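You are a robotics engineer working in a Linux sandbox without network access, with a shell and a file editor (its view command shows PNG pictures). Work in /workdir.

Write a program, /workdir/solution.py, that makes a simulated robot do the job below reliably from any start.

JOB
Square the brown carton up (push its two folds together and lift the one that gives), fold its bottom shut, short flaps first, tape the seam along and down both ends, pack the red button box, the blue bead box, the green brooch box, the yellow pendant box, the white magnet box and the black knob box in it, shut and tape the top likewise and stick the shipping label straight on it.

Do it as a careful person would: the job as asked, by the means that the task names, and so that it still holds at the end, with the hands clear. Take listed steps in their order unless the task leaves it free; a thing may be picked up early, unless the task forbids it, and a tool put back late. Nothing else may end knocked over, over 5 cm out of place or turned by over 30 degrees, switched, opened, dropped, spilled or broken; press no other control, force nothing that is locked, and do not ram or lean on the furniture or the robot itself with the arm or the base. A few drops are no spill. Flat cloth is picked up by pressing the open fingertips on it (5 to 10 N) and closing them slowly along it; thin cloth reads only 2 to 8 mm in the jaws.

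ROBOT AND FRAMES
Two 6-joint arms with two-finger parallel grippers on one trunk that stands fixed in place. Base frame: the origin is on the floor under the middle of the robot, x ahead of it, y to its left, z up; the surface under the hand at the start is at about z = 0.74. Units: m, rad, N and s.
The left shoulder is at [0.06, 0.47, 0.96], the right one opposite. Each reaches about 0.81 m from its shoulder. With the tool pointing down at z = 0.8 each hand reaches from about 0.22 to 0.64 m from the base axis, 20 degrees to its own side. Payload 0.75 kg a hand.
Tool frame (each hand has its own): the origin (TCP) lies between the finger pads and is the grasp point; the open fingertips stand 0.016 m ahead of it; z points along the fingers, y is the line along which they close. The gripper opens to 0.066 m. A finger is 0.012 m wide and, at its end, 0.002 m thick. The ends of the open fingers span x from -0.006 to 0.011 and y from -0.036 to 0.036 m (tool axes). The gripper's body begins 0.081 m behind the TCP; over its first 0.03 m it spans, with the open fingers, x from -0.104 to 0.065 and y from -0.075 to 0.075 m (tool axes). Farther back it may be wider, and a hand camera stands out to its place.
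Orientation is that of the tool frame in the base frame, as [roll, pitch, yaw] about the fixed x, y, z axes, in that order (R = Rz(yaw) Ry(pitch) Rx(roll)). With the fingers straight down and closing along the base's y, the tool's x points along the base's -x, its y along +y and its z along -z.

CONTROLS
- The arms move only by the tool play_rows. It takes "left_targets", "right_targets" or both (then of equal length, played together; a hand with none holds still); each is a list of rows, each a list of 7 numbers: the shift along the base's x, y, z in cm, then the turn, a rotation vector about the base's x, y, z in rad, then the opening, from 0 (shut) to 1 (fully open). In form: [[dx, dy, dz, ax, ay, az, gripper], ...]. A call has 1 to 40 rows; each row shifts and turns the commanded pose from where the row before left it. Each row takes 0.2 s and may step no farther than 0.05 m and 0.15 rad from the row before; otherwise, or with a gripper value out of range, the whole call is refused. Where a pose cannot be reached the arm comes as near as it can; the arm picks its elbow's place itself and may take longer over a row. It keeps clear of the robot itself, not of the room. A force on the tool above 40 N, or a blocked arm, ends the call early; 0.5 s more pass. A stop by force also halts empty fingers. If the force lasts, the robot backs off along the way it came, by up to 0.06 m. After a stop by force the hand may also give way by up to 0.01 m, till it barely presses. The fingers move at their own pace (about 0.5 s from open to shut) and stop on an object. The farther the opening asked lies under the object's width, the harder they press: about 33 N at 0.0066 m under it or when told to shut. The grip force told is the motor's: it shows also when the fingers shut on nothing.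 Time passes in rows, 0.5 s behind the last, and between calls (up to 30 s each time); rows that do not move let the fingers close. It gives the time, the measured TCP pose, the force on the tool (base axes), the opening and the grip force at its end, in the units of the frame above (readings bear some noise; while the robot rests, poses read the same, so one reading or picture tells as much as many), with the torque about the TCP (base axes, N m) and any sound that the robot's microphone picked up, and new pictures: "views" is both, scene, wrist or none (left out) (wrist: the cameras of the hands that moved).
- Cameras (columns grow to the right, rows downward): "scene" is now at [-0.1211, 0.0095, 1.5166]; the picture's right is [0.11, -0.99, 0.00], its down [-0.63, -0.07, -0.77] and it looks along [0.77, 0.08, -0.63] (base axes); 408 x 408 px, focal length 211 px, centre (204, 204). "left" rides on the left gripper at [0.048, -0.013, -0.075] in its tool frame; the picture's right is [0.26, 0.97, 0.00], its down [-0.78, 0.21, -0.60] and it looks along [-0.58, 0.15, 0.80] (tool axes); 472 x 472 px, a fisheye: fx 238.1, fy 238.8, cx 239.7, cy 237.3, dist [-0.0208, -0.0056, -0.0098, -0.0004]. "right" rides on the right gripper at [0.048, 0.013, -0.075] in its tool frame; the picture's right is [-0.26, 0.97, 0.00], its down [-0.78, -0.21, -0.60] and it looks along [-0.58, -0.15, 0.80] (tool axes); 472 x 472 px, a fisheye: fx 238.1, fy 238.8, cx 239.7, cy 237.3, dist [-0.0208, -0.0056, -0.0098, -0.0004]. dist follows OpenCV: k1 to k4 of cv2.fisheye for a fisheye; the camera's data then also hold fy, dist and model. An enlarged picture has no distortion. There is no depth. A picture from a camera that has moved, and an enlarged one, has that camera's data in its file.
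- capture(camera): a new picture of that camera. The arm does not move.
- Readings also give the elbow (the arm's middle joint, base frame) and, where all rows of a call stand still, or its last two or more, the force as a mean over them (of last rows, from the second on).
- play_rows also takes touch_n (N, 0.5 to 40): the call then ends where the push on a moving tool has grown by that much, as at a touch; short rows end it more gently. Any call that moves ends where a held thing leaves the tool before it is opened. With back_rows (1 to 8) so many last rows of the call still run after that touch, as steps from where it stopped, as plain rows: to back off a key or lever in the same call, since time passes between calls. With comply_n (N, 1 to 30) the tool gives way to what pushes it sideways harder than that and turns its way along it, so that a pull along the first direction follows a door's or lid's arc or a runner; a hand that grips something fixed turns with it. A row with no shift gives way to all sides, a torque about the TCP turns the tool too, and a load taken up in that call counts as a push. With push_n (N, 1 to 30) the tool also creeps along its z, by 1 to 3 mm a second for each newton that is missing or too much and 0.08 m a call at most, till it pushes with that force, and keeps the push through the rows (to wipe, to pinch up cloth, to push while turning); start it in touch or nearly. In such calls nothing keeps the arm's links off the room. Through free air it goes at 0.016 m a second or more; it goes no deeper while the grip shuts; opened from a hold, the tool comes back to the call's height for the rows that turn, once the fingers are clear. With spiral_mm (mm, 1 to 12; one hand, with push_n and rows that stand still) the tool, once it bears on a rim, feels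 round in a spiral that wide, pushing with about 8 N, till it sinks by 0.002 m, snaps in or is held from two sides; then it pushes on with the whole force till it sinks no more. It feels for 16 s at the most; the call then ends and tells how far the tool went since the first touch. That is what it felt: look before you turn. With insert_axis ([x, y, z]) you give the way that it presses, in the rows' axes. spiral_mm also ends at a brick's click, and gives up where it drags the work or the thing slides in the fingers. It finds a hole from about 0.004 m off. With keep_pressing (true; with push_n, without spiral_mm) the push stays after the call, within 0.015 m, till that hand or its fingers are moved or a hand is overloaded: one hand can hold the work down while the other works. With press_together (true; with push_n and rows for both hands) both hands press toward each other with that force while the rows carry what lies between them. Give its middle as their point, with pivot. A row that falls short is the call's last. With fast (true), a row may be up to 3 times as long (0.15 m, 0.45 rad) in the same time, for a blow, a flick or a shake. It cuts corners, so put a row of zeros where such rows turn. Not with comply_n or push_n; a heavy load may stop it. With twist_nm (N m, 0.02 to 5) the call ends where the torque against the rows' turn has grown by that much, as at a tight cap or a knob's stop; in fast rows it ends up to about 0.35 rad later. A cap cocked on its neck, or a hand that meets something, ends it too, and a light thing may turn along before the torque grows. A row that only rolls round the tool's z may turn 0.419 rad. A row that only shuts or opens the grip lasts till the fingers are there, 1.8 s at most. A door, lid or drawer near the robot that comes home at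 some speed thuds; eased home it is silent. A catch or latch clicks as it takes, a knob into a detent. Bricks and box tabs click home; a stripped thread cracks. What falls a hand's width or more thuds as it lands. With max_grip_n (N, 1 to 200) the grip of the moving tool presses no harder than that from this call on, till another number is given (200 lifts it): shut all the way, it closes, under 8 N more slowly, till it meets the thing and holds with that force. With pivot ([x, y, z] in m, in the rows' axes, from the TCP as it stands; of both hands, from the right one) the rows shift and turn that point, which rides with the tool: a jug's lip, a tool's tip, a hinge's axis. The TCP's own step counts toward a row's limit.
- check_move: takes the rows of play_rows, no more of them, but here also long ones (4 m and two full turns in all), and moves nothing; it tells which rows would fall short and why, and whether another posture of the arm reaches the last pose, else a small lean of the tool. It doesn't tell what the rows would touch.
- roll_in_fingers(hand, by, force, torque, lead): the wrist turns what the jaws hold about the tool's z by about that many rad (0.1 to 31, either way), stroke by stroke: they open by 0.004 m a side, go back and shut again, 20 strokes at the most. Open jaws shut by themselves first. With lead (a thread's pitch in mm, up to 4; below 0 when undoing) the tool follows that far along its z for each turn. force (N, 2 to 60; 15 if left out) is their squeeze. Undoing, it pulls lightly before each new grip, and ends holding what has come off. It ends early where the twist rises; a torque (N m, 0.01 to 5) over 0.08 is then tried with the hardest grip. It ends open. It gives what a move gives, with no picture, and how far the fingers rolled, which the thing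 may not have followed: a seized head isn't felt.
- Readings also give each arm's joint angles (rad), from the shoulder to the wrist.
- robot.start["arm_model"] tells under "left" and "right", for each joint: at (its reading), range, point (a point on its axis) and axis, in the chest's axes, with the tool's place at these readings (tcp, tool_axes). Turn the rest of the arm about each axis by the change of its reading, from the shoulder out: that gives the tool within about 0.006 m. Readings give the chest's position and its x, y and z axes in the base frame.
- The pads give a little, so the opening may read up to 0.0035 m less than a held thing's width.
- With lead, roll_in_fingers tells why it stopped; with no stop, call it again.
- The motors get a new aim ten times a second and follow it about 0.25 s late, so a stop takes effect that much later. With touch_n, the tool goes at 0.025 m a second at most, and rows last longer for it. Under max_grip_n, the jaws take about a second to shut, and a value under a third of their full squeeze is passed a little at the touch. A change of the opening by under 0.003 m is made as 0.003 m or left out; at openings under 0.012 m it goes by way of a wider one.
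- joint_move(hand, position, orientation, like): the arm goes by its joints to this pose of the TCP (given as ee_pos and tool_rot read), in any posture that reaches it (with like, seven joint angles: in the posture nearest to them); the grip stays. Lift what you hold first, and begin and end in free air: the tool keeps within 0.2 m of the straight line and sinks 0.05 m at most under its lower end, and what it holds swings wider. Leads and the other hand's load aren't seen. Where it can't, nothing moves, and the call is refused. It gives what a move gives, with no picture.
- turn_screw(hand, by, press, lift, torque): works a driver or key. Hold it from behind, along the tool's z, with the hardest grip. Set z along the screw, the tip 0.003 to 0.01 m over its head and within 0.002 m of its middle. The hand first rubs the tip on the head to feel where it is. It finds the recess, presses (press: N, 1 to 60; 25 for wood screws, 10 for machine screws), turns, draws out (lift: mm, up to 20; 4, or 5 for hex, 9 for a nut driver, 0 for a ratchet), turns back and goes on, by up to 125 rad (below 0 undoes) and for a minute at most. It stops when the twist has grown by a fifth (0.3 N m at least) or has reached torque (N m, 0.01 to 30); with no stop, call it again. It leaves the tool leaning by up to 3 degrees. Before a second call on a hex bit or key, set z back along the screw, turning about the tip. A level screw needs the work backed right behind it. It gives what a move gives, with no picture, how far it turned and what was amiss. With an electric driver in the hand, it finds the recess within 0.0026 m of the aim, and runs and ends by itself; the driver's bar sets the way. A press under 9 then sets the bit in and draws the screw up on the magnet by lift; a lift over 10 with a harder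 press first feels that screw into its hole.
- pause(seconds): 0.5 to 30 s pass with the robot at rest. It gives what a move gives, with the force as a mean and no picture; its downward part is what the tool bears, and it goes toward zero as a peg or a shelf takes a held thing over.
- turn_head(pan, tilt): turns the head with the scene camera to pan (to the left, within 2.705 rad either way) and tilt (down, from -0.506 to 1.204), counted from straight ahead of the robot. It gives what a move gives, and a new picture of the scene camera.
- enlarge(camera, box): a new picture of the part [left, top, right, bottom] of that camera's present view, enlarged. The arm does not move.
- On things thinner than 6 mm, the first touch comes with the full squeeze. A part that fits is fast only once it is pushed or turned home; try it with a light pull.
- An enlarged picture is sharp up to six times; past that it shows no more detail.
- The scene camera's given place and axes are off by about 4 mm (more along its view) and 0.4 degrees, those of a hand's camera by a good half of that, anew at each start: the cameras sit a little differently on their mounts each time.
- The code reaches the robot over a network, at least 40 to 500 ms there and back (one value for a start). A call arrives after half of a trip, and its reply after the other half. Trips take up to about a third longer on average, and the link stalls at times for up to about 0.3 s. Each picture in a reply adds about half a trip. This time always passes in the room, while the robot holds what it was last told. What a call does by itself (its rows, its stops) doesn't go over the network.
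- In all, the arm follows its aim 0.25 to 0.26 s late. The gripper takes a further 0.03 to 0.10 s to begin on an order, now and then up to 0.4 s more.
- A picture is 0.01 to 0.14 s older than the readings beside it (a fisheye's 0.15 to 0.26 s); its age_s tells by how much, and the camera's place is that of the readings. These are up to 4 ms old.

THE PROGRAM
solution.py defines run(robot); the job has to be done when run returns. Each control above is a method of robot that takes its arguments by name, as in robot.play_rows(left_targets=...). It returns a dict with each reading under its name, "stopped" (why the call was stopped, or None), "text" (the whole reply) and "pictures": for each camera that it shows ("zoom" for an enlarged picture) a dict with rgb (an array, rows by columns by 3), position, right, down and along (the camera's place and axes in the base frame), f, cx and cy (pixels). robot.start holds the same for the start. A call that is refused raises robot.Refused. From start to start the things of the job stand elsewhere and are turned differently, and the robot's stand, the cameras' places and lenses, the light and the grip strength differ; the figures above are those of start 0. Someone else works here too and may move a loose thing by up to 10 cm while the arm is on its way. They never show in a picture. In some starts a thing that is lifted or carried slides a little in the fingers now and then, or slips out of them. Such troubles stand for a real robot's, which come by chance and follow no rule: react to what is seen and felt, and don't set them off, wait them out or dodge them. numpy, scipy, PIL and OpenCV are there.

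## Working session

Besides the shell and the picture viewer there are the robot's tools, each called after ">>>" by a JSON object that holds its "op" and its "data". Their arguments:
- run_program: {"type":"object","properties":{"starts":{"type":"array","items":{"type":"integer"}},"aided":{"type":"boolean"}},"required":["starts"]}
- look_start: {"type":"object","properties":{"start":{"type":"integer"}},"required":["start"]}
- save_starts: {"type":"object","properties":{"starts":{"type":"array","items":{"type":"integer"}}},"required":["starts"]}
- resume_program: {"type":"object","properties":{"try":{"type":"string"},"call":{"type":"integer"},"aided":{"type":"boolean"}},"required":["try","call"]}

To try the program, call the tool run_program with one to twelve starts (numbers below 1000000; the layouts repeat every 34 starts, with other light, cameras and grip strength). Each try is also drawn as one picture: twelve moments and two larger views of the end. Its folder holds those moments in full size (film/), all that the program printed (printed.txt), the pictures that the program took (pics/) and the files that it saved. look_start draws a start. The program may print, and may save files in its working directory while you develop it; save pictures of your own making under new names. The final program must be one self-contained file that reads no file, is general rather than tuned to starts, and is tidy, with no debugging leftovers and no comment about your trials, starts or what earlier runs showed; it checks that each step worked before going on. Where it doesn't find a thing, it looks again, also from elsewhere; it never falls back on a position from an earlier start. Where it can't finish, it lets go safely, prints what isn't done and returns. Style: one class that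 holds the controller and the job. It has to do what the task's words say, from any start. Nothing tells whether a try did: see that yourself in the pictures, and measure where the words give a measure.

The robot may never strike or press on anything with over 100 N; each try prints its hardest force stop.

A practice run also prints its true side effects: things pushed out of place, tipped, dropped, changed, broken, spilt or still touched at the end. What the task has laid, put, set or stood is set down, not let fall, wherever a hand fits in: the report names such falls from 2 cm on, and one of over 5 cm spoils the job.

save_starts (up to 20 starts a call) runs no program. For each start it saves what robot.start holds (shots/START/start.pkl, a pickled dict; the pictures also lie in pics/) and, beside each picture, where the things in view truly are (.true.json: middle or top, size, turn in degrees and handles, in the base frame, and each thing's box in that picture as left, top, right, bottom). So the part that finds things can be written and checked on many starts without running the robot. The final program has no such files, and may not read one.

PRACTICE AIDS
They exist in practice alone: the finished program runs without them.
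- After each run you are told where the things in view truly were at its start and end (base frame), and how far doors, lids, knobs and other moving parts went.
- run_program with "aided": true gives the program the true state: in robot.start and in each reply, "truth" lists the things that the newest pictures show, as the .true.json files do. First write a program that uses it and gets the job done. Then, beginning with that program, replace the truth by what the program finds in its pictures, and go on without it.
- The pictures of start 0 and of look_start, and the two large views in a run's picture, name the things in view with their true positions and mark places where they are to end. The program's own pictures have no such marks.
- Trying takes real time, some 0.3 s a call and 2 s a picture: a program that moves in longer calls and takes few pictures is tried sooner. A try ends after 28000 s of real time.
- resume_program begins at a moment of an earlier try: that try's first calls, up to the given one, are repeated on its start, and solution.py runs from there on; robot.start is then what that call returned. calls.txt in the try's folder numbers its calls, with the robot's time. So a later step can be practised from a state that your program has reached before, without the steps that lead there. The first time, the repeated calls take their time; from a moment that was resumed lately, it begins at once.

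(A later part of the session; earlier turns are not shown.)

View /workdir/v1.png

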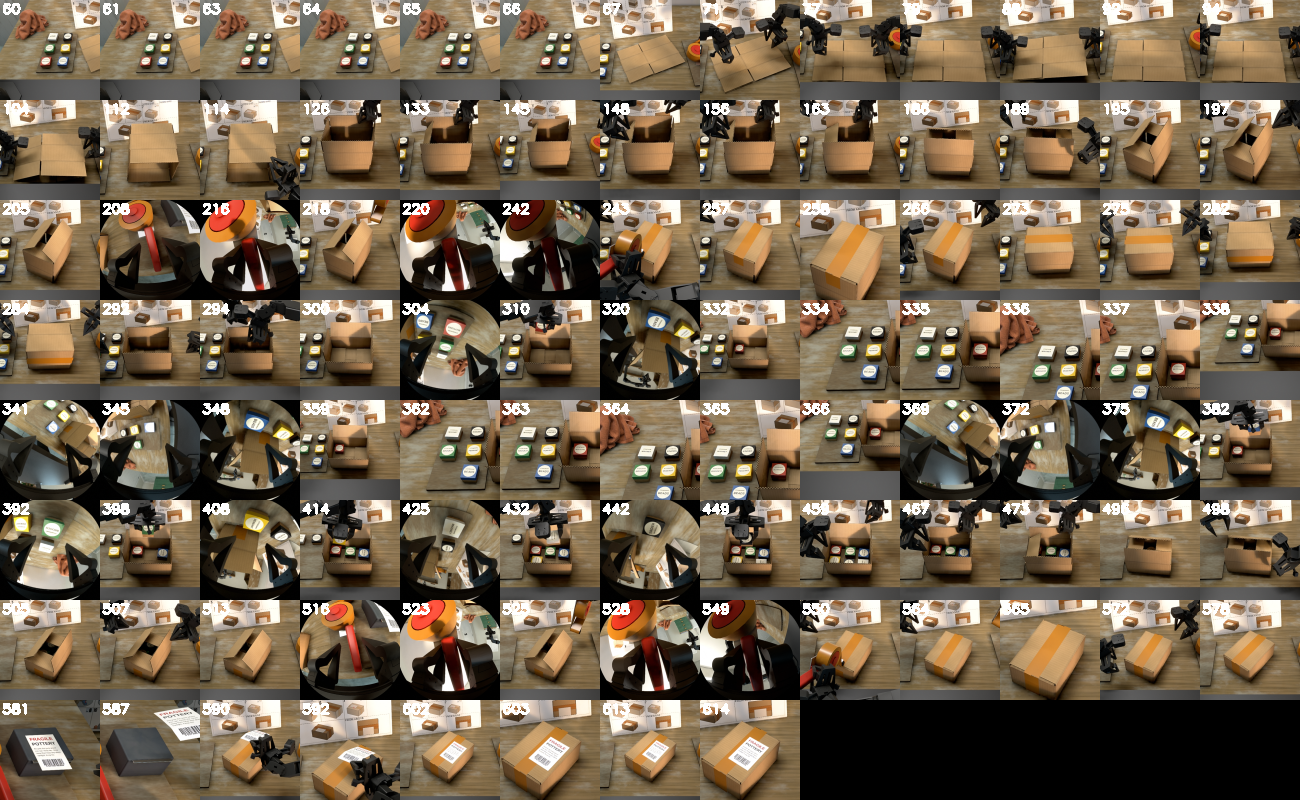

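```bash
cd /workdir && cat dev/wrap.py; cat dev/tp.py; sed -n 51,131p src/d_ctl.py; ./mk.sh "LIMIT=7200"
```

```text
# ================================================================ dev wrapper
import os, pickle, sys, time, faulthandler, traceback
np.set_printoptions(precision=3, suppress=True, linewidth=160)
MOCK = os.getcwd().startswith('/tmp/mock')
def mm(a): return np.round(np.asarray(a) * 1000).astype(int)
def caller():
    f = sys._getframe(2); skip = ('play', 'move', 'push', 'move_both', 'push_both', 'arrive', 'travel', 'grip', 'withdraw', 'roll', '<lambda>', 'approach_carton', 'approach', 'find_carton', 'note', 'log_carton', 'seek_carton', 'wait_at', 'find', 'looks_for')
    first = f.f_code.co_name
    while f.f_code.co_name in skip: first = f.f_code.co_name; f = f.f_back
    return f'{f.f_code.co_name}:{f.f_lineno}/{first}'


_adjust = adjust_errors
def adjust_errors(tiles, views, errors, reach, tol):
    e, m = _adjust(tiles, views, errors, reach, tol)
    if reach < 10:
        pickle.dump((tiles, views, e), open('cal.pkl', 'wb')); print('t0 MARKS', m[::2], m[1::2], file=open('marks.txt', 'a'))
        if FORCE_CAL: m = m + 99
    return e, m


class Dev(CartonPacker):
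    def __init__(s, robot):
        s.count = 0; s.T = {}; s.data = []; s.ims = []; s.log = open('log.txt', 'w'); s.stance = LYING
        class Spy:
            Refused = robot.Refused; start = robot.start
            def __getattr__(_, n):
                def call(**k):
                    r = getattr(robot, n)(**k); s.count += 1
                    for t in r.get('truth') or []:
                        if r.get('pictures'): s.T[t['name'].replace('brown carton ', '')] = {**t, 't': s.reading['time_s'], 'n': s.count}
                    return r
                return call
        super().__init__(Spy())

    def say(s, *a, loud=False):
        line = f"t{s.reading['time_s']:.0f} " + ' '.join(map(str, a)); print(line, file=s.log, flush=True)
        if loud: print(line)

    def play(s, paths, touching=(), **k):
        goal = {h: forward(s.arms[h], p[-1][0]) for h, p in paths.items()}
        try: super().play(paths, touching, **k)
        finally:
            r = s.reading; o = [caller()]
            for h in paths:
                p, R = s.pose(h); o.append(f"{h[0]}{mm(p)} e{mm(p - goal[h][0])} F{np.round(r[h + '_ft_force']).astype(int)}" + (f" w{s.width(h) * 1000:.1f}" if s.arms[h].opening < .99 else ''))
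            if s.held_gun and RIGHT in paths and s.carton.stance != LYING: o.append(f'roller{mm(s.roller_place())} q5 {s.joints(RIGHT)[4]:.2f}')
            o += [l[:70] for l in r['text'].split('\n') if 'heard' in l]
            s.say(*o)
            if r['stopped']: s.say('STOP', o[0], r['stopped'][:90], *[s.read_joints(h).round(2) for h in paths], loud=True)

    def roller_place(self):
        """Where the roller is: along the seam, beside it and over the carton's top."""
        position, tool = self.pose(RIGHT)
        roller = position + tool @ (self.held_gun.origin + self.held_gun.axes @ GUN_ROLLER)
        return (roller - self.on_top(0, 0, 0)) @ np.c_[(*level_axes(self.carton.phi), UP)]

    def true_carton(s, c):
        T = {n: t for n, t in s.T.items() if 'wall' in n or 'flap' in n or n == 'brown carton'}
        if MOCK or not T: return c
        last = max(t['n'] for t in T.values()); now = {n: t for n, t in T.items() if t['n'] == last}
        wall = max((t for n, t in T.items() if 'wall' in n), key=lambda x: x['n'])
        theta = 180 - wall['now'] if 'back' in wall['name'] else wall['now']; b = wall['axis'][2]
        stance = LYING if abs(b) < .5 else INVERTED if b > 0 else UPRIGHT
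        if wall['n'] != last: stance = c.stance
        sides = ('back', 'left', 'front', 'right') if stance == UPRIGHT else ('front', 'left', 'back', 'right')
        names = ['brown carton' if n == 'front' else n + ' wall' for n in sides] + [f'{n} {e} flap' for e in (('top', 'bottom') if stance == UPRIGHT else ('bottom', 'top')) for n in sides]
        m = SimpleNamespace(stance=stance, centre=np.zeros(3), phi=0, theta=180 - theta if stance == UPRIGHT else theta, flaps=[now[n]['now'] if n in now else f for n, f in zip(names[4:8], c.flaps)], seen=[n in now for n in names[4:8]])
        A, B = [], []
        for n, (ce, ax, h) in zip(names, carton_blocks(m)):
            if n in now:
                if 'flap' in n: A.append(ce - h[1] * ax[:, 1]); B.append(now[n]['pivot'])
                if 'flap' not in n or n in names[4:8] or stance == LYING: A.append(ce); B.append(now[n]['centre'])
        A, B = np.array(A), np.array(B)
        if len(A) < 3: return changed(c, tilt=-1, age=99)
        za, zb = A[:, 0] + 1j * A[:, 1], B[:, 0] + 1j * B[:, 1]
        phi = np.degrees(np.angle(np.vdot(za - za.mean(), zb - zb.mean()))); d = B - A @ rot_z(phi).T; centre = d.mean(0) * vec(1, 1, 0)
        return changed(m, centre=centre, phi=c.phi + wrap(phi - c.phi), tilt=mm(np.abs(d - centre).max(0)), age=s.reading['time_s'] - max(t['t'] for t in T.values()))

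    def true_thing(s, name, period):
        t = s.T[name]; return SimpleNamespace(centre=np.array(t['centre']), phi=wrap(t['yaw'] + (90 if 'label' in name else 0), period), tilt=t['tilt'])

    def true_held(s):
        t = s.T['red tape gun']; p, R = s.pose(RIGHT); a = (np.array(t['centre']) - p) @ R; d = a - (np.array(t['handles'][0]) - p) @ R
        beta = np.degrees(np.arctan2(d[2], d[0])); return SimpleNamespace(origin=a, axes=rot_y(-beta) @ np.diag([1., -1, -1]), beta=beta, twist=np.degrees(np.arcsin(d[1] / norm(d))) + 10.25)

    def note(s, kind, views, prior, truth, **more):
        if MOCK: return
        body = {h: arm_blocks(a, s.joints(h), s.width(h) / .066, a.load) for h, a in s.arms.items()}
        s.data.append(dict(kind=kind, tag=caller(), t=s.reading['time_s'], prior=prior, truth=truth, body=body, poses={h: s.pose(h) for h in SIDE}, boxes=[changed(b) for b in s.things()], carton=s.carton,
                           views=[changed(v, rgb=cv2.imencode('.jpg', v.rgb, [cv2.IMWRITE_JPEG_QUALITY, 98, cv2.IMWRITE_JPEG_SAMPLING_FACTOR, cv2.IMWRITE_JPEG_SAMPLING_FACTOR_444])[1]) for v in views], **more))

    @staticmethod
    def show(c): return f"{c.stance[:3]} {mm(c.centre[:2])} phi{c.phi:.0f} th{c.theta:.0f} f{np.round(c.flaps).astype(int)}" + (f' tilt{c.tilt} age{c.age:.0f}' if hasattr(c, 'tilt') else '')

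    def state(s): return {k: v for k, v in vars(s).items() if k not in ('robot', 'reading', 'data', 'ims', 'log', 'last')}


class Own(Dev):
    """own perception; the truth, if any, is only logged"""
    def scene_view(s, *a): s.last = super().scene_view(*a); return s.last
    def hand_view(s, *a): s.last = super().hand_view(*a); return s.last
    def log_carton(s, prior, slack):
        t = s.true_carton(s.carton); c = s.carton; s.note('carton', [s.last], prior, t, slack=slack, found=c)
        s.say('  LOOK', caller(), s.show(c), f"q{getattr(c, 'quality', 0):.2f} off", mm(c.centre - prior.centre)[:2],
              *([f'err{mm(c.centre - t.centre)[:2]} {c.phi - t.phi:.0f} {c.theta - t.theta:.0f} {t.stance[:3]} tf{np.round(t.flaps).astype(int)} tilt{t.tilt}'] if hasattr(t, 'seen') else []))
    def find_carton(s, slack=0.02, theta_slack=0, flap_slack=0, **expected):
        prior = changed(s.carton, **expected)
        try: super().find_carton(slack, theta_slack, flap_slack, **expected)
        finally: s.log_carton(prior, (slack, theta_slack, flap_slack))
    def seek_carton(s, *g):
        try: super().seek_carton(*g)
        finally: s.carton and s.log_carton(g[0], (.15, 90, 50))
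    def looks_for(s, thing, *a):
        for k, (v, r) in enumerate(super().looks_for(thing, *a)):
            n = 'red tape gun' if thing.name == GUN else thing.name
            s.note(thing.name, [s.last], changed(thing), s.true_thing(n, 360) if n in s.T else None, slack=r)
            if k: s.say('AGAIN', thing.name, k, loud=True)
            yield v, r
    def find(s, thing, *a, **k):
        p = changed(thing); super().find(thing, *a, **k); t = s.data[-1]['truth']
        s.say('  LOOK', thing.name, mm(thing.centre), f'{thing.phi:.0f} q{thing.quality:.2f}', *(['off', mm(thing.centre - p.centre)] if k else []), *(['err', mm(thing.centre - t.centre)] if t else [])); return thing
    def find_fallen(s, thing, hand):
        global fit_fallen
        real = fit_fallen
        def spy(looks, th, others):
            t0 = time.process_time(); f = real(looks, th, others); n = 'red tape gun' if th.name == GUN else th.name
            t = s.T.get(n); t = t if t and s.count - t['n'] < 9 else None
            s.note('fallen', [changed(v, edges=None) for v, _, _ in looks], changed(th), t, where=[l[1:] for l in looks], others=others, found=f)
            s.say('FALLEN', th.name[:8], *([mm(f.centre), f'phi{f.phi:.0f} up{axes_of(f)[2].round(1)} q{f.quality:.0f}'] if f else ['none']), *(['true', mm(t['centre']), t['tilt']] if t else []), f'cpu{time.process_time() - t0:.0f}')
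            return f
        fit_fallen = spy
        try: super().find_fallen(thing, hand)
        finally: fit_fallen = real
    def plan_regrip(s):
        p = super().plan_regrip()
        s.say('  PLAN', *([mm(p[0][0]), p[0][1][:, 2].round(2), '->', p[1][1][:, 2].round(2), round(p[2].phi), p[2].rest[2].round(1)] if p else ['none'])); return p
    def find_held_gun(s):
        was = s.held_gun
        try: super().find_held_gun()
        finally: s.note('held', [s.last], was, None)
        h = s.held_gun; s.say('  HELD', s.reading['right_grasp_force'], mm(h.origin), f'beta {np.degrees(np.arcsin(h.axes[2, 0])):.1f}')
    def tape_is_on(s):
        ok = super().tape_is_on(); s.note('tape', [s.last], s.carton, s.carton); s.say('  TAPE', ok); return ok
    def lay_label(s):
        global fit_held_label
        real = fit_held_label
        def spy(v, *a):
            t = real(v, *a); s.note('hanging', [v], a, None); s.say('ASKEW', round(t, 1)); return t
        fit_held_label = spy
        try: super().lay_label()
        finally: fit_held_label = real
    def label_on_top(s):
        try: t = super().label_on_top()
        finally: s.note('stuck', [s.last], s.carton, None)
        s.say('LABEL', mm((t.centre - s.on_top(0, 0, 0)) @ np.c_[level_axes(s.carton.phi)]), round(wrap(t.phi - s.carton.phi, 180), 1)); return t
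    def free_hands(s):
        e = sys.exc_info()[1]; s.say('RETRY', str(e)[:90], [f'{f.name}:{f.lineno}' for f in traceback.extract_tb(e.__traceback__)][1:3], loud=True)
        if s.carton: s.note('fail', [s.scene_view(s.carton.centre + .85 * UP, .3)], None, None)
        if TRIES > 1: super().free_hands()


def idle(): pass


def run(robot):
    faulthandler.dump_traceback_later(LIMIT, exit=True, file=open('hang.txt', 'w'))
    s = globals()[CLASS](robot); t0 = time.time(); k = 0
    if RESUME: vars(s).update(pickle.load(open(f'/workdir/runs/{RESUME}/state{FIRST}.pkl', 'rb')))
    for t in s.T.values(): t.setdefault('n', -1)
    try:
        for k, action in list(enumerate(b for _, actions in s.steps() for a in actions for b in [idle] * (a.__name__ == 'shut_end') + [a]))[FIRST:LAST]:
            pickle.dump(s.state(), open(f'state{k}.pkl', 'wb')); s.say('==', k, action.__name__, f'real {time.time() - t0:.0f}')
            s.attempt(action, tries=TRIES)
        pickle.dump(s.state(), open(f'state{k + 1}.pkl', 'wb')); s.say('END', s.show(s.true_carton(s.carton)), f'real {time.time() - t0:.0f}', loud=True)
    except Exception as e:
        s.say('FAILED', k, repr(e)[:200], [f'{f.name}:{f.lineno}' for f in traceback.extract_tb(e.__traceback__)][2:6], s.carton and s.show(s.true_carton(s.carton)), loud=True)
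        if MOCK: print('FAILED', k, repr(e)[:200], [f'{f.name}:{f.lineno}' for f in traceback.extract_tb(e.__traceback__)][2:], file=sys.stderr)
    finally:
        faulthandler.cancel_dump_traceback_later(); pickle.dump(s.data, open('data.pkl', 'wb'))


FORCE_CAL = False
LIMIT, CLASS, RESUME, FIRST, LAST, TRIES = 3600, 'Own', None, 0, 99, 6
import sys,pickle,cv2,numpy as np,glob
ims=[]
for r in sys.argv[1:]:
  for f in sorted(glob.glob(f'/workdir/runs/{r}/data.pkl')):
    d=pickle.load(open(f,'rb'))
    for e in d:
        if e['kind']=='tape':
            im=cv2.imdecode(e['views'][0].rgb,1)[...,::-1]; n=len(im)
            im=cv2.resize(im[n//8:-n//8,n//8:-n//8],(300,300)).copy(); cv2.putText(im,f.split('start')[1].split('/')[0]+' '+e['prior'].stance[:3],(3,14),0,.5,(0,255,255)); ims.append(im)
n=min(5,len(ims))
while len(ims)%n: ims.append(ims[0]*0)
cv2.imwrite('/workdir/v.png',np.vstack([np.hstack(ims[i:i+n]) for i in range(0,len(ims),n)]))
    def play(self, paths, touching=(), **options):
        """Run a list of (joint angles, opening) for each hand. What a hand in free air is left
        short of its goal is added to its next move; a touching hand keeps pressing instead."""
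        paths = self.eased(paths)
        for first in range(0, max(map(len, paths.values())), 40):
            rows = {hand + '_targets': [self.next_row(self.arms[hand], *step) for step in path[first:first + 40]]
                    for hand, path in paths.items()}
            self.reading = self.robot.play_rows(**rows, **options)
            self.heard += ' '.join(line for line in self.reading['text'].split('\n') if 'heard' in line)
            if self.reading['stopped']:
                for hand in paths:
                    self.take_over(hand)
                raise RuntimeError(self.reading['stopped'])
        for hand in paths:
            arm = self.arms[hand]
            arm.position, arm.axes = forward(arm, arm.q)
            if hand not in touching:
                arm.q = self.joints(hand)
                arm.command = command_for(arm, arm.q, arm.drift)

    def eased(self, paths):
        """The paths with more rows wherever a joint would jump, as it does near a straight wrist."""
        joints = {hand: np.array([self.arms[hand].q] + [q for q, _ in path]) for hand, path in paths.items()}
        parts = 1 + (np.abs(np.diff(np.hstack(list(joints.values())), axis=0)).max(1) / 0.25).astype(int)
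        return {hand: [(q, path[i][1]) for i, count in enumerate(parts)
                       for q in np.linspace(*joints[hand][i:i + 2], count + 1)[1:]] for hand, path in paths.items()}

    @staticmethod
    def next_row(arm, q, opening):
        arm.drift = np.clip(arm.drift + (q - arm.q) / 0.002, -1, 1)
        arm.q, arm.opening = q, float(np.clip(opening, 0, 1))
        position, axes = command_for(arm, q, arm.drift)
        shift, turn = position - arm.command[0], turn_of(axes @ arm.command[1].T)
        shift, turn = shift / max(1, norm(shift) / 0.0495), turn / max(1, norm(turn) / 0.148)
        arm.command = arm.command[0] + shift, turned(turn) @ arm.command[1]
        return [*map(float, 100 * shift), *map(float, turn), arm.opening]

    def move(self, left=None, right=None, step=0.025, turn=0.09, hold=0, touching=(), **options):
        """Move the hands in step along straight lines, each to one waypoint or through a list of them."""
        routes = listed(left, right)
        last = {hand: (arm.position, arm.axes, arm.opening) for hand, arm in self.arms.items()}
        paths = {hand: [(self.arms[hand].q, None)] for hand in routes}
        for i in range(max(map(len, routes.values()))):
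            goals = {hand: [old if new is None else new for new, old in zip(route[min(i, len(route) - 1)], last[hand])]
                     for hand, route in routes.items()}
            legs = {hand: (goal[0] - last[hand][0], turn_of(goal[1] @ last[hand][1].T), goal[2] - last[hand][2])
                    for hand, goal in goals.items()}
            count = max(int(max(norm(shift) / step, norm(swing) / turn)) + 1 for shift, swing, _ in legs.values())
            for (hand, (shift, swing, widening)), t in product(legs.items(), np.arange(1, count + 1) / count):
                position, axes, opening = last[hand]
                q = inverse(self.arms[hand], position + t * shift, turned(t * swing) @ axes, paths[hand][-1][0])
                if not in_range(q):
                    raise RuntimeError(f'the {hand} hand cannot reach {goals[hand][0].round(2)}')
                paths[hand].append((q, opening + t * widening))
            last = goals
        self.play({hand: path[1:] + hold * path[-1:] for hand, path in paths.items()}, touching, **options)

    def push(self, left=None, right=None, step=0.012, **options):
        self.move(left, right, step=step, touching=tuple(SIDE), **options)

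    def move_both(self, pairs, **options):
        self.move(*map(list, zip(*pairs)), **options)

    def push_both(self, pairs, **options):
        self.push(*map(list, zip(*pairs)), **options)

    def arrive(self, left=None, right=None, **options):
        """Move through free air, then take up what the hands are left short."""
        self.move(left, right, **options)
        short = {hand: (None, None, None) for hand in listed(left, right) if self.short_by(hand) > 0.002}
        if short:
            self.move(**short, hold=1)

    def grip(self, hand, opening, force=200):
        self.push(**{hand: (None, None, opening)}, hold=2 if opening else 4, max_grip_n=force)

    def withdraw(self, hand, opening, distance=0.07):
        """Let go and draw back along the fingers."""
        arm = self.arms[hand]
        self.grip(hand, opening)
        self.move(**{hand: (arm.position - distance * arm.axes[:, 2], None, None)})
```

>>> {"op": "run_program", "data": {"starts": [239,243,240,171,175,141], "aided": true}}

```text
start 239: the program ran to its end; ended at 1257 s after 588 calls; force stops 0; side effects: none; picture: runs/106_start239/film.png
truly, at the start (base frame, m): red button box middle [0.468, 0.457, 0.769], turned -177.0 degrees; brown carton inside top [0.414, 0.095, 0.818], turned -122.0 degrees; blue bead box middle [0.374, 0.457, 0.769], turned 176.0 degrees; green brooch box middle [0.468, 0.367, 0.769], turned -179.0 degrees; yellow pendant box middle [0.374, 0.367, 0.769], turned -177.0 degrees; white magnet box middle [0.467, 0.277, 0.769], turned 176.0 degrees; black knob box middle [0.373, 0.277, 0.769], turned -179.0 degrees; brown carton back bottom flap middle [0.297, -0.01, 0.751], turned to 0.0 degrees (shut 90.0, open 0.0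); brown carton back wall middle [0.371, -0.055, 0.751], turned to 178.0 degrees (shut 90.0, open 0.0); brown carton front bottom flap middle [0.376, 0.118, 0.742], turned to 0.0 degrees (shut 90.0, open 0.0); brown carton left bottom flap middle [0.395, 0.141, 0.748], turned to 0.0 degrees (shut 90.0, open 0.0); order board middle [0.421, 0.367, 0.746], turned 180.0 degrees; brown carton left wall middle [0.465, 0.098, 0.748], turned to 2.0 degrees (shut 90.0, open 0.0); brown carton back top flap middle [0.444, -0.1, 0.751], turned to 0.0 degrees (shut 90.0, open 0.0); brown carton front top flap middle [0.523, 0.027, 0.742], turned to 0.0 degrees (shut 90.0, open 0.0); brown carton left top flap middle [0.535, 0.055, 0.748], turned to 0.0 degrees (shut 90.0, open 0.0)
truly, at the end (base frame, m): brown carton middle [0.464, 0.053, 0.79], turned -40.0 degrees; black knob box middle [0.394, -0.036, 0.76], turned 140.0 degrees; shipping label middle [0.397, -0.031, 0.84], turned -129.0 degrees; red tape gun middle [0.453, -0.326, 0.781], turned 2.0 degrees; brown carton back top flap middle [0.392, -0.038, 0.838], turned to 90.2 degrees (shut 90.0, open 0.0); order board middle [0.421, 0.367, 0.746], turned 180.0 degrees; brown carton right top flap middle [0.468, -0.052, 0.834], turned to 89.9 degrees (shut 90.0, open 0.0); brown carton back wall middle [0.368, -0.067, 0.79], turned to 91.2 degrees (shut 90.0, open 0.0); brown carton right wall middle [0.498, -0.076, 0.79], turned to 88.8 degrees (shut 90.0, open 0.0); brown carton left top flap middle [0.363, 0.038, 0.834], turned to 89.9 degrees (shut 90.0, open 0.0); tape board middle [0.445, -0.397, 0.746], turned -86.0 degrees; brown carton left wall middle [0.334, 0.061, 0.79], turned to 88.8 degrees (shut 90.0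, open 0.0); brown carton front top flap middle [0.439, 0.024, 0.838], turned to 90.2 degrees (shut 90.0, open 0.0); label feeder middle [0.471, -0.467, 0.789], turned -86.0 degrees; orange t-shirt middle [0.659, 0.521, 0.775], its own corners (two of the hem, then the upper outer ends) [[0.579, 0.526, 0.742], [0.656, 0.545, 0.741], [0.676, 0.421, 0.741], [0.599, 0.593, 0.743]], the middle of its top edge [0.752, 0.469, 0.742], 18% lying open
truly, parts that move: brown carton back bottom flap turns from 90 (shut) to 0 (open) degrees: 0 at the start, -1.6 to 90.3 on the way, 90 at the end; brown carton back wall turns from 90 (shut) to 0 (open) degrees: 178 at the start, 45 to 178 on the way, 91.2 at the end; brown carton front bottom flap turns from 90 (shut) to 0 (open) degrees: 0 at the start, 0 to 90.3 on the way, 90 at the end; brown carton left bottom flap turns from 90 (shut) to 0 (open) degrees: 0 at the start, 0 to 106.7 on the way, 89.7 at the end; brown carton left wall turns from 90 (shut) to 0 (open) degrees: 2 at the start, 2 to 135 on the way, 88.8 at the end; brown carton back top flap turns from 90 (shut) to 0 (open) degrees: 0 at the start, -73.4 to 90.3 on the way, 90.2 at the end; brown carton front top flap turns from 90 (shut) to 0 (open) degrees: 0 at the start, -69.4 to 90.3 on the way, 90.2 at the end; brown carton left top flap turns from 90 (shut) to 0 (open) degrees: 0 at the start, 0 to 104.4 on the way, 89.9 at the end
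t294 STOP fetch_gun:1517/travel stopped in row 5 (right hand): the held thing left the tool; the commanded pose is now the [ 0.44  0.11  2.33 -0.74  0.32 -2.07]
t294 RETRY stopped in row 5 (right hand): the held thing left the tool; the commanded pose is now the ['lay_tape:1659', 'fetch_gun:1517']
t992 RETRY the tape does not cover the seam and both ends ['lay_tape:1701']
t1256 END upr [416  -7] phi140 th91 f[90 90 90 90] tilt[1 1 1] age0 real 1738

start 243: the program ran to its end; ended at 1565 s after 702 calls; force stops 3, the hardest at 49 N; side effects: none; picture: runs/106_start243/film.png
truly, at the start (base frame, m): brown carton middle [0.427, 0.058, 0.742], turned -77.0 degrees; red button box middle [0.347, 0.351, 0.769], turned -88.0 degrees; brown carton inside top [0.386, 0.049, 0.818], turned -77.0 degrees; blue bead box middle [0.345, 0.257, 0.769], turned -95.0 degrees; green brooch box middle [0.437, 0.349, 0.769], turned -90.0 degrees; yellow pendant box middle [0.435, 0.255, 0.769], turned -88.0 degrees; white magnet box middle [0.527, 0.347, 0.769], turned -95.0 degrees; black knob box middle [0.525, 0.253, 0.769], turned -90.0 degrees; shipping label middle [0.428, -0.473, 0.827], turned -89.0 degrees; brown carton front bottom flap middle [0.343, 0.038, 0.742], turned to 0.0 degrees (shut 90.0, open 0.0); brown carton left bottom flap middle [0.34, 0.069, 0.748], turned to 0.0 degrees (shut 90.0, open 0.0); brown carton back bottom flap middle [0.378, -0.107, 0.751], turned to 0.0 degrees (shut 90.0, open 0.0); brown carton left wall middle [0.42, 0.088, 0.748], turned to 2.0 degrees (shut 90.0, open 0.0); brown carton back wall middle [0.462, -0.087, 0.751], turned to 178.0 degrees (shut 90.0, open 0.0); brown carton left top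 flap middle [0.5, 0.107, 0.748], turned to 0.0 degrees (shut 90.0, open 0.0); brown carton front top flap middle [0.511, 0.079, 0.742], turned to 0.0 degrees (shut 90.0, open 0.0)
truly, at the end (base frame, m): brown carton middle [0.464, 0.051, 0.79], turned -39.0 degrees; black knob box middle [0.395, -0.041, 0.76], turned -128.0 degrees; shipping label middle [0.401, -0.029, 0.84], turned -129.0 degrees; red tape gun middle [0.461, -0.33, 0.781], turned 0.0 degrees; brown carton back top flap middle [0.395, -0.042, 0.838], turned to 90.2 degrees (shut 90.0, open 0.0); order board middle [0.436, 0.302, 0.746], turned -91.0 degrees; brown carton right top flap middle [0.471, -0.054, 0.834], turned to 89.8 degrees (shut 90.0, open 0.0); brown carton back wall middle [0.372, -0.072, 0.79], turned to 91.7 degrees (shut 90.0, open 0.0); brown carton right wall middle [0.501, -0.077, 0.79], turned to 88.3 degrees (shut 90.0, open 0.0); brown carton left top flap middle [0.365, 0.033, 0.834], turned to 89.8 degrees (shut 90.0, open 0.0); tape board middle [0.442, -0.402, 0.746], turned -90.0 degrees; brown carton front top flap middle [0.44, 0.021, 0.838], turned to 90.1 degrees (shut 90.0, open 0.0); brown carton left wall middle [0.334, 0.056, 0.79], turned to 88.3 degrees (shut 90.0, open 0.0); label feeder middle [0.483, -0.507, 0.789], turned -108.0 degrees; carton leaflet middle [0.709, 0.073, 0.873], turned -89.0 degrees; orange t-shirt middle [0.659, 0.521, 0.775], its own corners (two of the hem, then the upper outer ends) [[0.579, 0.526, 0.742], [0.656, 0.545, 0.741], [0.676, 0.422, 0.741], [0.599, 0.593, 0.743]], the middle of its top edge [0.752, 0.469, 0.742], 18% lying open
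truly, parts that move: brown carton front bottom flap turns from 90 (shut) to 0 (open) degrees: 0 at the start, 0 to 90.3 on the way, 90 at the end; brown carton left bottom flap turns from 90 (shut) to 0 (open) degrees: 0 at the start, 0 to 108.9 on the way, 89.7 at the end; brown carton back bottom flap turns from 90 (shut) to 0 (open) degrees: 0 at the start, -1.7 to 90.3 on the way, 90 at the end; brown carton left wall turns from 90 (shut) to 0 (open) degrees: 2 at the start, 2 to 135 on the way, 88.3 at the end; brown carton back wall turns from 90 (shut) to 0 (open) degrees: 178 at the start, 45 to 178 on the way, 91.7 at the end; brown carton left top flap turns from 90 (shut) to 0 (open) degrees: 0 at the start, 0 to 107.8 on the way, 89.8 at the end; brown carton front top flap turns from 90 (shut) to 0 (open) degrees: 0 at the start, -70.6 to 90.3 on the way, 90.1 at the end; brown carton back top flap turns from 90 (shut) to 0 (open) degrees: 0 at the start, -71.7 to 90.3 on the way, 90.2 at the end
t452 RETRY the tape does not cover the seam and both ends ['lay_tape:1701']
t1004 STOP fetch_gun:1517/travel stopped in row 10 (right hand): the held thing left the tool; the commanded pose is now th [ 0.35 -0.04  2.27 -0.38  0.43 -2.  ]
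t1004 RETRY stopped in row 10 (right hand): the held thing left the tool; the commanded pose is now th ['lay_tape:1659', 'fetch_gun:1517']
t1080 STOP grip_gun:1521/arrive stopped in row 5 (right hand): the force on the tool passed its limit at 48 N (the reading [ 0.3   0.24  2.59 -2.26  0.23 -0.4 ]
t1080 RETRY stopped in row 5 (right hand): the force on the tool passed its limit at 48 N (the reading ['lay_tape:1659', 'fetch_gun:1515']
t1118 STOP grip_gun:1521/arrive stopped in row 5 (right hand): the force on the tool passed its limit at 49 N (the reading [ 0.31  0.24  2.57 -2.24  0.23 -0.42]
t1118 RETRY stopped in row 5 (right hand): the force on the tool passed its limit at 49 N (the reading ['lay_tape:1659', 'fetch_gun:1515']
t1154 STOP grip_gun:1521/arrive stopped in row 5 (right hand): the force on the tool passed its limit at 44 N (the reading [ 0.31  0.26  2.57 -2.26  0.23 -0.39]
t1154 RETRY stopped in row 5 (right hand): the force on the tool passed its limit at 44 N (the reading ['lay_tape:1659', 'fetch_gun:1515']
t1281 RETRY the right hand cannot reach [0.28 0.04 1.04] ['lay_tape:1683', 'move:894']
t1483 AGAIN shipping label 1
t1564 END upr [418 -10] phi141 th92 f[90 90 90 90] tilt[1 1 1] age0 real 2037

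start 240: the program ran to its end; ended at 933 s after 475 calls; force stops 0; side effects: none; picture: runs/106_start240/film.png
truly, at the start (base frame, m): brown carton middle [0.409, 0.036, 0.742], turned -67.0 degrees; red button box middle [0.307, 0.333, 0.769], turned -86.0 degrees; brown carton inside top [0.37, 0.019, 0.818], turned -67.0 degrees; blue bead box middle [0.309, 0.239, 0.769], turned -93.0 degrees; green brooch box middle [0.397, 0.334, 0.769], turned -88.0 degrees; yellow pendant box middle [0.399, 0.24, 0.769], turned -86.0 degrees; white magnet box middle [0.487, 0.336, 0.769], turned -93.0 degrees; black knob box middle [0.489, 0.242, 0.769], turned -88.0 degrees; shipping label middle [0.413, -0.472, 0.827], turned -87.0 degrees; brown carton back bottom flap middle [0.389, -0.136, 0.751], turned to 0.0 degrees (shut 90.0, open 0.0); brown carton front bottom flap middle [0.33, 0.002, 0.742], turned to 0.0 degrees (shut 90.0, open 0.0); brown carton left bottom flap middle [0.321, 0.031, 0.748], turned to 0.0 degrees (shut 90.0, open 0.0); brown carton back wall middle [0.468, -0.102, 0.751], turned to 178.0 degrees (shut 90.0, open 0.0); brown carton left wall middle [0.397, 0.064, 0.748], turned to 2.0 degrees (shut 90.0, open 0.0); order board middle [0.398, 0.287, 0.746], turned -89.0 degrees; brown carton back top flap middle [0.548, -0.067, 0.751], turned to 0.0 degrees (shut 90.0, open 0.0)
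truly, at the end (base frame, m): brown carton middle [0.46, 0.052, 0.79], turned -37.0 degrees; blue bead box middle [0.49, -0.031, 0.764], turned -39.0 degrees; black knob box middle [0.39, -0.039, 0.76], turned -127.0 degrees; shipping label middle [0.398, -0.034, 0.84], turned -129.0 degrees; red tape gun middle [0.414, -0.324, 0.781], turned 4.0 degrees; brown carton back top flap middle [0.392, -0.041, 0.838], turned to 90.3 degrees (shut 90.0, open 0.0); order board middle [0.398, 0.287, 0.746], turned -89.0 degrees; brown carton right top flap middle [0.469, -0.052, 0.834], turned to 90.0 degrees (shut 90.0, open 0.0); brown carton back wall middle [0.369, -0.072, 0.79], turned to 91.1 degrees (shut 90.0, open 0.0); brown carton right wall middle [0.5, -0.074, 0.79], turned to 88.9 degrees (shut 90.0, open 0.0); tape board middle [0.413, -0.399, 0.746], turned -87.0 degrees; brown carton left top flap middle [0.36, 0.033, 0.834], turned to 90.0 degrees (shut 90.0, open 0.0); label feeder middle [0.438, -0.47, 0.789], turned -87.0 degrees; brown carton front top flap middle [0.437, 0.022, 0.838], turned to 90.3 degrees (shut 90.0, open 0.0); brown carton left wall middle [0.33, 0.055, 0.79], turned to 88.9 degrees (shut 90.0, open 0.0); orange t-shirt middle [0.609, 0.521, 0.775], its own corners (two of the hem, then the upper outer ends) [[0.529, 0.526, 0.742], [0.606, 0.545, 0.741], [0.626, 0.421, 0.741], [0.549, 0.593, 0.743]], the middle of its top edge [0.702, 0.469, 0.742], 18% lying open
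truly, parts that move: brown carton back bottom flap turns from 90 (shut) to 0 (open) degrees: 0 at the start, -1.6 to 90.3 on the way, 90 at the end; brown carton front bottom flap turns from 90 (shut) to 0 (open) degrees: 0 at the start, -0.6 to 90.3 on the way, 90 at the end; brown carton left bottom flap turns from 90 (shut) to 0 (open) degrees: 0 at the start, 0 to 106.3 on the way, 89.7 at the end; brown carton back wall turns from 90 (shut) to 0 (open) degrees: 178 at the start, 45 to 178 on the way, 91.1 at the end; brown carton left wall turns from 90 (shut) to 0 (open) degrees: 2 at the start, 2 to 135 on the way, 88.9 at the end; brown carton back top flap turns from 90 (shut) to 0 (open) degrees: 0 at the start, -68.4 to 90.3 on the way, 90.3 at the end; brown carton left top flap turns from 90 (shut) to 0 (open) degrees: 0 at the start, 0 to 111.2 on the way, 90 at the end; brown carton front top flap turns from 90 (shut) to 0 (open) degrees: 0 at the start, -66.2 to 90.3 on the way, 90.3 at the end
t932 END upr [415 -10] phi143 th91 f[90 90 90 90] tilt[0 1 1] age0 real 1297

start 171: the program ran to its end; ended at 910 s after 477 calls; force stops 0; side effects: none; picture: runs/106_start171/film.png
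truly, at the start (base frame, m): brown carton middle [0.449, 0.073, 0.742], turned -122.0 degrees; red button box middle [0.467, 0.457, 0.769], turned -177.0 degrees; brown carton inside top [0.413, 0.095, 0.818], turned -122.0 degrees; blue bead box middle [0.373, 0.457, 0.769], turned 176.0 degrees; green brooch box middle [0.467, 0.367, 0.769], turned -179.0 degrees; yellow pendant box middle [0.373, 0.367, 0.769], turned -177.0 degrees; white magnet box middle [0.467, 0.277, 0.769], turned 176.0 degrees; black knob box middle [0.373, 0.277, 0.769], turned -179.0 degrees; shipping label middle [0.445, -0.469, 0.827], turned -86.0 degrees; brown carton back bottom flap middle [0.297, -0.01, 0.751], turned to 0.0 degrees (shut 90.0, open 0.0); brown carton back wall middle [0.371, -0.055, 0.751], turned to 178.0 degrees (shut 90.0, open 0.0); brown carton front bottom flap middle [0.376, 0.118, 0.742], turned to 0.0 degrees (shut 90.0, open 0.0); brown carton left bottom flap middle [0.395, 0.142, 0.748], turned to 0.0 degrees (shut 90.0, open 0.0); brown carton left wall middle [0.465, 0.098, 0.748], turned to 2.0 degrees (shut 90.0, open 0.0); brown carton back top flap middle [0.444, -0.1, 0.751], turned to 0.0 degrees (shut 90.0, open 0.0); brown carton front top flap middle [0.523, 0.027, 0.742], turned to 0.0 degrees (shut 90.0, open 0.0)
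truly, at the end (base frame, m): brown carton middle [0.465, 0.048, 0.79], turned -40.0 degrees; black knob box middle [0.395, -0.041, 0.76], turned 140.0 degrees; shipping label middle [0.401, -0.036, 0.84], turned -129.0 degrees; red tape gun middle [0.442, -0.327, 0.781], turned 5.0 degrees; brown carton back top flap middle [0.394, -0.043, 0.838], turned to 90.3 degrees (shut 90.0, open 0.0); brown carton right top flap middle [0.469, -0.057, 0.834], turned to 90.0 degrees (shut 90.0, open 0.0); order board middle [0.42, 0.367, 0.746], turned 180.0 degrees; brown carton back wall middle [0.369, -0.072, 0.79], turned to 91.6 degrees (shut 90.0, open 0.0); brown carton right wall middle [0.499, -0.081, 0.79], turned to 88.4 degrees (shut 90.0, open 0.0); brown carton left top flap middle [0.365, 0.032, 0.834], turned to 90.0 degrees (shut 90.0, open 0.0); tape board middle [0.445, -0.397, 0.746], turned -86.0 degrees; brown carton front top flap middle [0.44, 0.019, 0.838], turned to 90.2 degrees (shut 90.0, open 0.0); brown carton left wall middle [0.335, 0.056, 0.79], turned to 88.4 degrees (shut 90.0, open 0.0); label feeder middle [0.471, -0.467, 0.789], turned -86.0 degrees; orange t-shirt middle [0.659, 0.521, 0.775], its own corners (two of the hem, then the upper outer ends) [[0.579, 0.526, 0.742], [0.656, 0.545, 0.741], [0.676, 0.422, 0.741], [0.599, 0.593, 0.743]], the middle of its top edge [0.752, 0.469, 0.742], 18% lying open
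truly, parts that move: brown carton back bottom flap turns from 90 (shut) to 0 (open) degrees: 0 at the start, -1.6 to 90.3 on the way, 90 at the end; brown carton back wall turns from 90 (shut) to 0 (open) degrees: 178 at the start, 45 to 178 on the way, 91.6 at the end; brown carton front bottom flap turns from 90 (shut) to 0 (open) degrees: 0 at the start, 0 to 90.3 on the way, 90 at the end; brown carton left bottom flap turns from 90 (shut) to 0 (open) degrees: 0 at the start, 0 to 104.4 on the way, 89.7 at the end; brown carton left wall turns from 90 (shut) to 0 (open) degrees: 2 at the start, 2 to 135 on the way, 88.4 at the end; brown carton back top flap turns from 90 (shut) to 0 (open) degrees: 0 at the start, -74.1 to 90.3 on the way, 90.3 at the end; brown carton front top flap turns from 90 (shut) to 0 (open) degrees: 0 at the start, -70.1 to 90.3 on the way, 90.2 at the end; brown carton left top flap turns from 90 (shut) to 0 (open) degrees: 0 at the start, 0 to 101.4 on the way, 90 at the end
t910 END upr [417 -12] phi140 th92 f[90 90 90 90] tilt[1 1 1] age0 real 1294

start 175: the program ran to its end; ended at 1007 s after 462 calls; force stops 0; side effects: none; picture: runs/106_start175/film.png
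truly, at the start (base frame, m): brown carton middle [0.427, 0.058, 0.742], turned -77.0 degrees; red button box middle [0.347, 0.351, 0.769], turned -88.0 degrees; brown carton inside top [0.386, 0.049, 0.818], turned -77.0 degrees; blue bead box middle [0.345, 0.257, 0.769], turned -95.0 degrees; green brooch box middle [0.437, 0.349, 0.769], turned -90.0 degrees; yellow pendant box middle [0.435, 0.255, 0.769], turned -88.0 degrees; white magnet box middle [0.527, 0.347, 0.769], turned -95.0 degrees; black knob box middle [0.525, 0.253, 0.769], turned -90.0 degrees; shipping label middle [0.428, -0.473, 0.827], turned -89.0 degrees; brown carton front bottom flap middle [0.343, 0.038, 0.742], turned to 0.0 degrees (shut 90.0, open 0.0); brown carton left bottom flap middle [0.34, 0.069, 0.748], turned to 0.0 degrees (shut 90.0, open 0.0); brown carton back bottom flap middle [0.378, -0.107, 0.751], turned to 0.0 degrees (shut 90.0, open 0.0); brown carton left wall middle [0.42, 0.088, 0.748], turned to 2.0 degrees (shut 90.0, open 0.0); brown carton back wall middle [0.462, -0.087, 0.751], turned to 178.0 degrees (shut 90.0, open 0.0); brown carton left top flap middle [0.5, 0.107, 0.748], turned to 0.0 degrees (shut 90.0, open 0.0); brown carton front top flap middle [0.511, 0.079, 0.742], turned to 0.0 degrees (shut 90.0, open 0.0)
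truly, at the end (base frame, m): brown carton middle [0.464, 0.053, 0.79], turned -38.0 degrees; black knob box middle [0.394, -0.038, 0.76], turned -128.0 degrees; shipping label middle [0.4, -0.03, 0.84], turned -125.0 degrees; red tape gun middle [0.433, -0.331, 0.781], turned 2.0 degrees; brown carton back top flap middle [0.394, -0.039, 0.838], turned to 90.3 degrees (shut 90.0, open 0.0); order board middle [0.436, 0.302, 0.746], turned -91.0 degrees; brown carton right top flap middle [0.471, -0.051, 0.834], turned to 90.0 degrees (shut 90.0, open 0.0); brown carton back wall middle [0.37, -0.069, 0.79], turned to 90.7 degrees (shut 90.0, open 0.0); brown carton right wall middle [0.501, -0.074, 0.79], turned to 89.3 degrees (shut 90.0, open 0.0); tape board middle [0.432, -0.401, 0.746], turned -89.0 degrees; brown carton left top flap middle [0.363, 0.034, 0.834], turned to 90.0 degrees (shut 90.0, open 0.0); brown carton front top flap middle [0.44, 0.023, 0.838], turned to 90.3 degrees (shut 90.0, open 0.0); label feeder middle [0.454, -0.473, 0.789], turned -89.0 degrees; brown carton left wall middle [0.333, 0.058, 0.79], turned to 89.3 degrees (shut 90.0, open 0.0); orange t-shirt middle [0.659, 0.521, 0.775], its own corners (two of the hem, then the upper outer ends) [[0.579, 0.526, 0.742], [0.656, 0.545, 0.741], [0.676, 0.422, 0.741], [0.599, 0.593, 0.743]], the middle of its top edge [0.752, 0.469, 0.742], 18% lying open; carton leaflet middle [0.709, 0.073, 0.873], turned -89.0 degrees
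truly, parts that move: brown carton front bottom flap turns from 90 (shut) to 0 (open) degrees: 0 at the start, -0.2 to 90.3 on the way, 90 at the end; brown carton left bottom flap turns from 90 (shut) to 0 (open) degrees: 0 at the start, 0 to 107.6 on the way, 89.7 at the end; brown carton back bottom flap turns from 90 (shut) to 0 (open) degrees: 0 at the start, -1.6 to 90.3 on the way, 90 at the end; brown carton left wall turns from 90 (shut) to 0 (open) degrees: 2 at the start, 2 to 135 on the way, 89.3 at the end; brown carton back wall turns from 90 (shut) to 0 (open) degrees: 178 at the start, 45 to 178 on the way, 90.7 at the end; brown carton left top flap turns from 90 (shut) to 0 (open) degrees: 0 at the start, 0 to 107.6 on the way, 90 at the end; brown carton front top flap turns from 90 (shut) to 0 (open) degrees: 0 at the start, -70.7 to 90.3 on the way, 90.3 at the end; brown carton back top flap turns from 90 (shut) to 0 (open) degrees: 0 at the start, -69.3 to 90.3 on the way, 90.3 at the end
t1006 END upr [417  -8] phi142 th91 f[90 90 90 90] tilt[1 0 1] age0 real 1377

start 141: the program ran to its end; ended at 962 s after 462 calls; force stops 0; side effects: none; picture: runs/106_start141/film.png
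truly, at the start (base frame, m): brown carton middle [0.427, 0.058, 0.742], turned -77.0 degrees; red button box middle [0.347, 0.351, 0.769], turned -88.0 degrees; brown carton inside top [0.386, 0.048, 0.818], turned -77.0 degrees; blue bead box middle [0.345, 0.257, 0.769], turned -95.0 degrees; green brooch box middle [0.437, 0.349, 0.769], turned -90.0 degrees; yellow pendant box middle [0.435, 0.255, 0.769], turned -88.0 degrees; white magnet box middle [0.527, 0.347, 0.769], turned -95.0 degrees; black knob box middle [0.525, 0.253, 0.769], turned -90.0 degrees; shipping label middle [0.428, -0.473, 0.827], turned -89.0 degrees; brown carton back bottom flap middle [0.378, -0.108, 0.751], turned to 0.0 degrees (shut 90.0, open 0.0); brown carton back wall middle [0.462, -0.088, 0.751], turned to 178.0 degrees (shut 90.0, open 0.0); brown carton front bottom flap middle [0.343, 0.038, 0.742], turned to 0.0 degrees (shut 90.0, open 0.0); brown carton left bottom flap middle [0.34, 0.068, 0.748], turned to 0.0 degrees (shut 90.0, open 0.0); brown carton left wall middle [0.42, 0.088, 0.748], turned to 2.0 degrees (shut 90.0, open 0.0); brown carton back top flap middle [0.546, -0.067, 0.751], turned to 0.0 degrees (shut 90.0, open 0.0); order board middle [0.436, 0.302, 0.746], turned -91.0 degrees
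truly, at the end (base frame, m): brown carton middle [0.468, 0.049, 0.79], turned -39.0 degrees; black knob box middle [0.398, -0.043, 0.76], turned -129.0 degrees; shipping label middle [0.404, -0.032, 0.84], turned -131.0 degrees; red tape gun middle [0.44, -0.325, 0.781], turned 1.0 degrees; brown carton back top flap middle [0.399, -0.043, 0.838], turned to 90.3 degrees (shut 90.0, open 0.0); order board middle [0.436, 0.302, 0.746], turned -91.0 degrees; brown carton right top flap middle [0.474, -0.056, 0.834], turned to 90.0 degrees (shut 90.0, open 0.0); brown carton back wall middle [0.375, -0.073, 0.79], turned to 91.8 degrees (shut 90.0, open 0.0); brown carton right wall middle [0.505, -0.079, 0.79], turned to 88.2 degrees (shut 90.0, open 0.0); tape board middle [0.432, -0.401, 0.746], turned -89.0 degrees; brown carton left top flap middle [0.369, 0.032, 0.834], turned to 90.0 degrees (shut 90.0, open 0.0); brown carton front top flap middle [0.444, 0.019, 0.838], turned to 90.2 degrees (shut 90.0, open 0.0); label feeder middle [0.454, -0.473, 0.789], turned -89.0 degrees; brown carton left wall middle [0.338, 0.055, 0.79], turned to 88.2 degrees (shut 90.0, open 0.0); orange t-shirt middle [0.659, 0.521, 0.775], its own corners (two of the hem, then the upper outer ends) [[0.579, 0.526, 0.742], [0.656, 0.545, 0.741], [0.676, 0.421, 0.741], [0.599, 0.593, 0.743]], the middle of its top edge [0.752, 0.469, 0.742], 18% lying open; carton leaflet middle [0.709, 0.073, 0.873], turned -89.0 degrees
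truly, parts that move: brown carton back bottom flap turns from 90 (shut) to 0 (open) degrees: 0 at the start, -1.6 to 90.3 on the way, 90 at the end; brown carton back wall turns from 90 (shut) to 0 (open) degrees: 178 at the start, 45 to 178 on the way, 91.8 at the end; brown carton front bottom flap turns from 90 (shut) to 0 (open) degrees: 0 at the start, -0.8 to 90.3 on the way, 90 at the end; brown carton left bottom flap turns from 90 (shut) to 0 (open) degrees: 0 at the start, 0 to 106.7 on the way, 89.7 at the end; brown carton left wall turns from 90 (shut) to 0 (open) degrees: 2 at the start, 2 to 135 on the way, 88.2 at the end; brown carton back top flap turns from 90 (shut) to 0 (open) degrees: 0 at the start, -69.2 to 90.3 on the way, 90.3 at the end; brown carton left top flap turns from 90 (shut) to 0 (open) degrees: 0 at the start, 0 to 106.7 on the way, 90 at the end; brown carton front top flap turns from 90 (shut) to 0 (open) degrees: 0 at the start, -69 to 90.3 on the way, 90.2 at the end
t961 END upr [422 -12] phi141 th92 f[90 90 90 90] tilt[1 1 1] age0 real 1334
```

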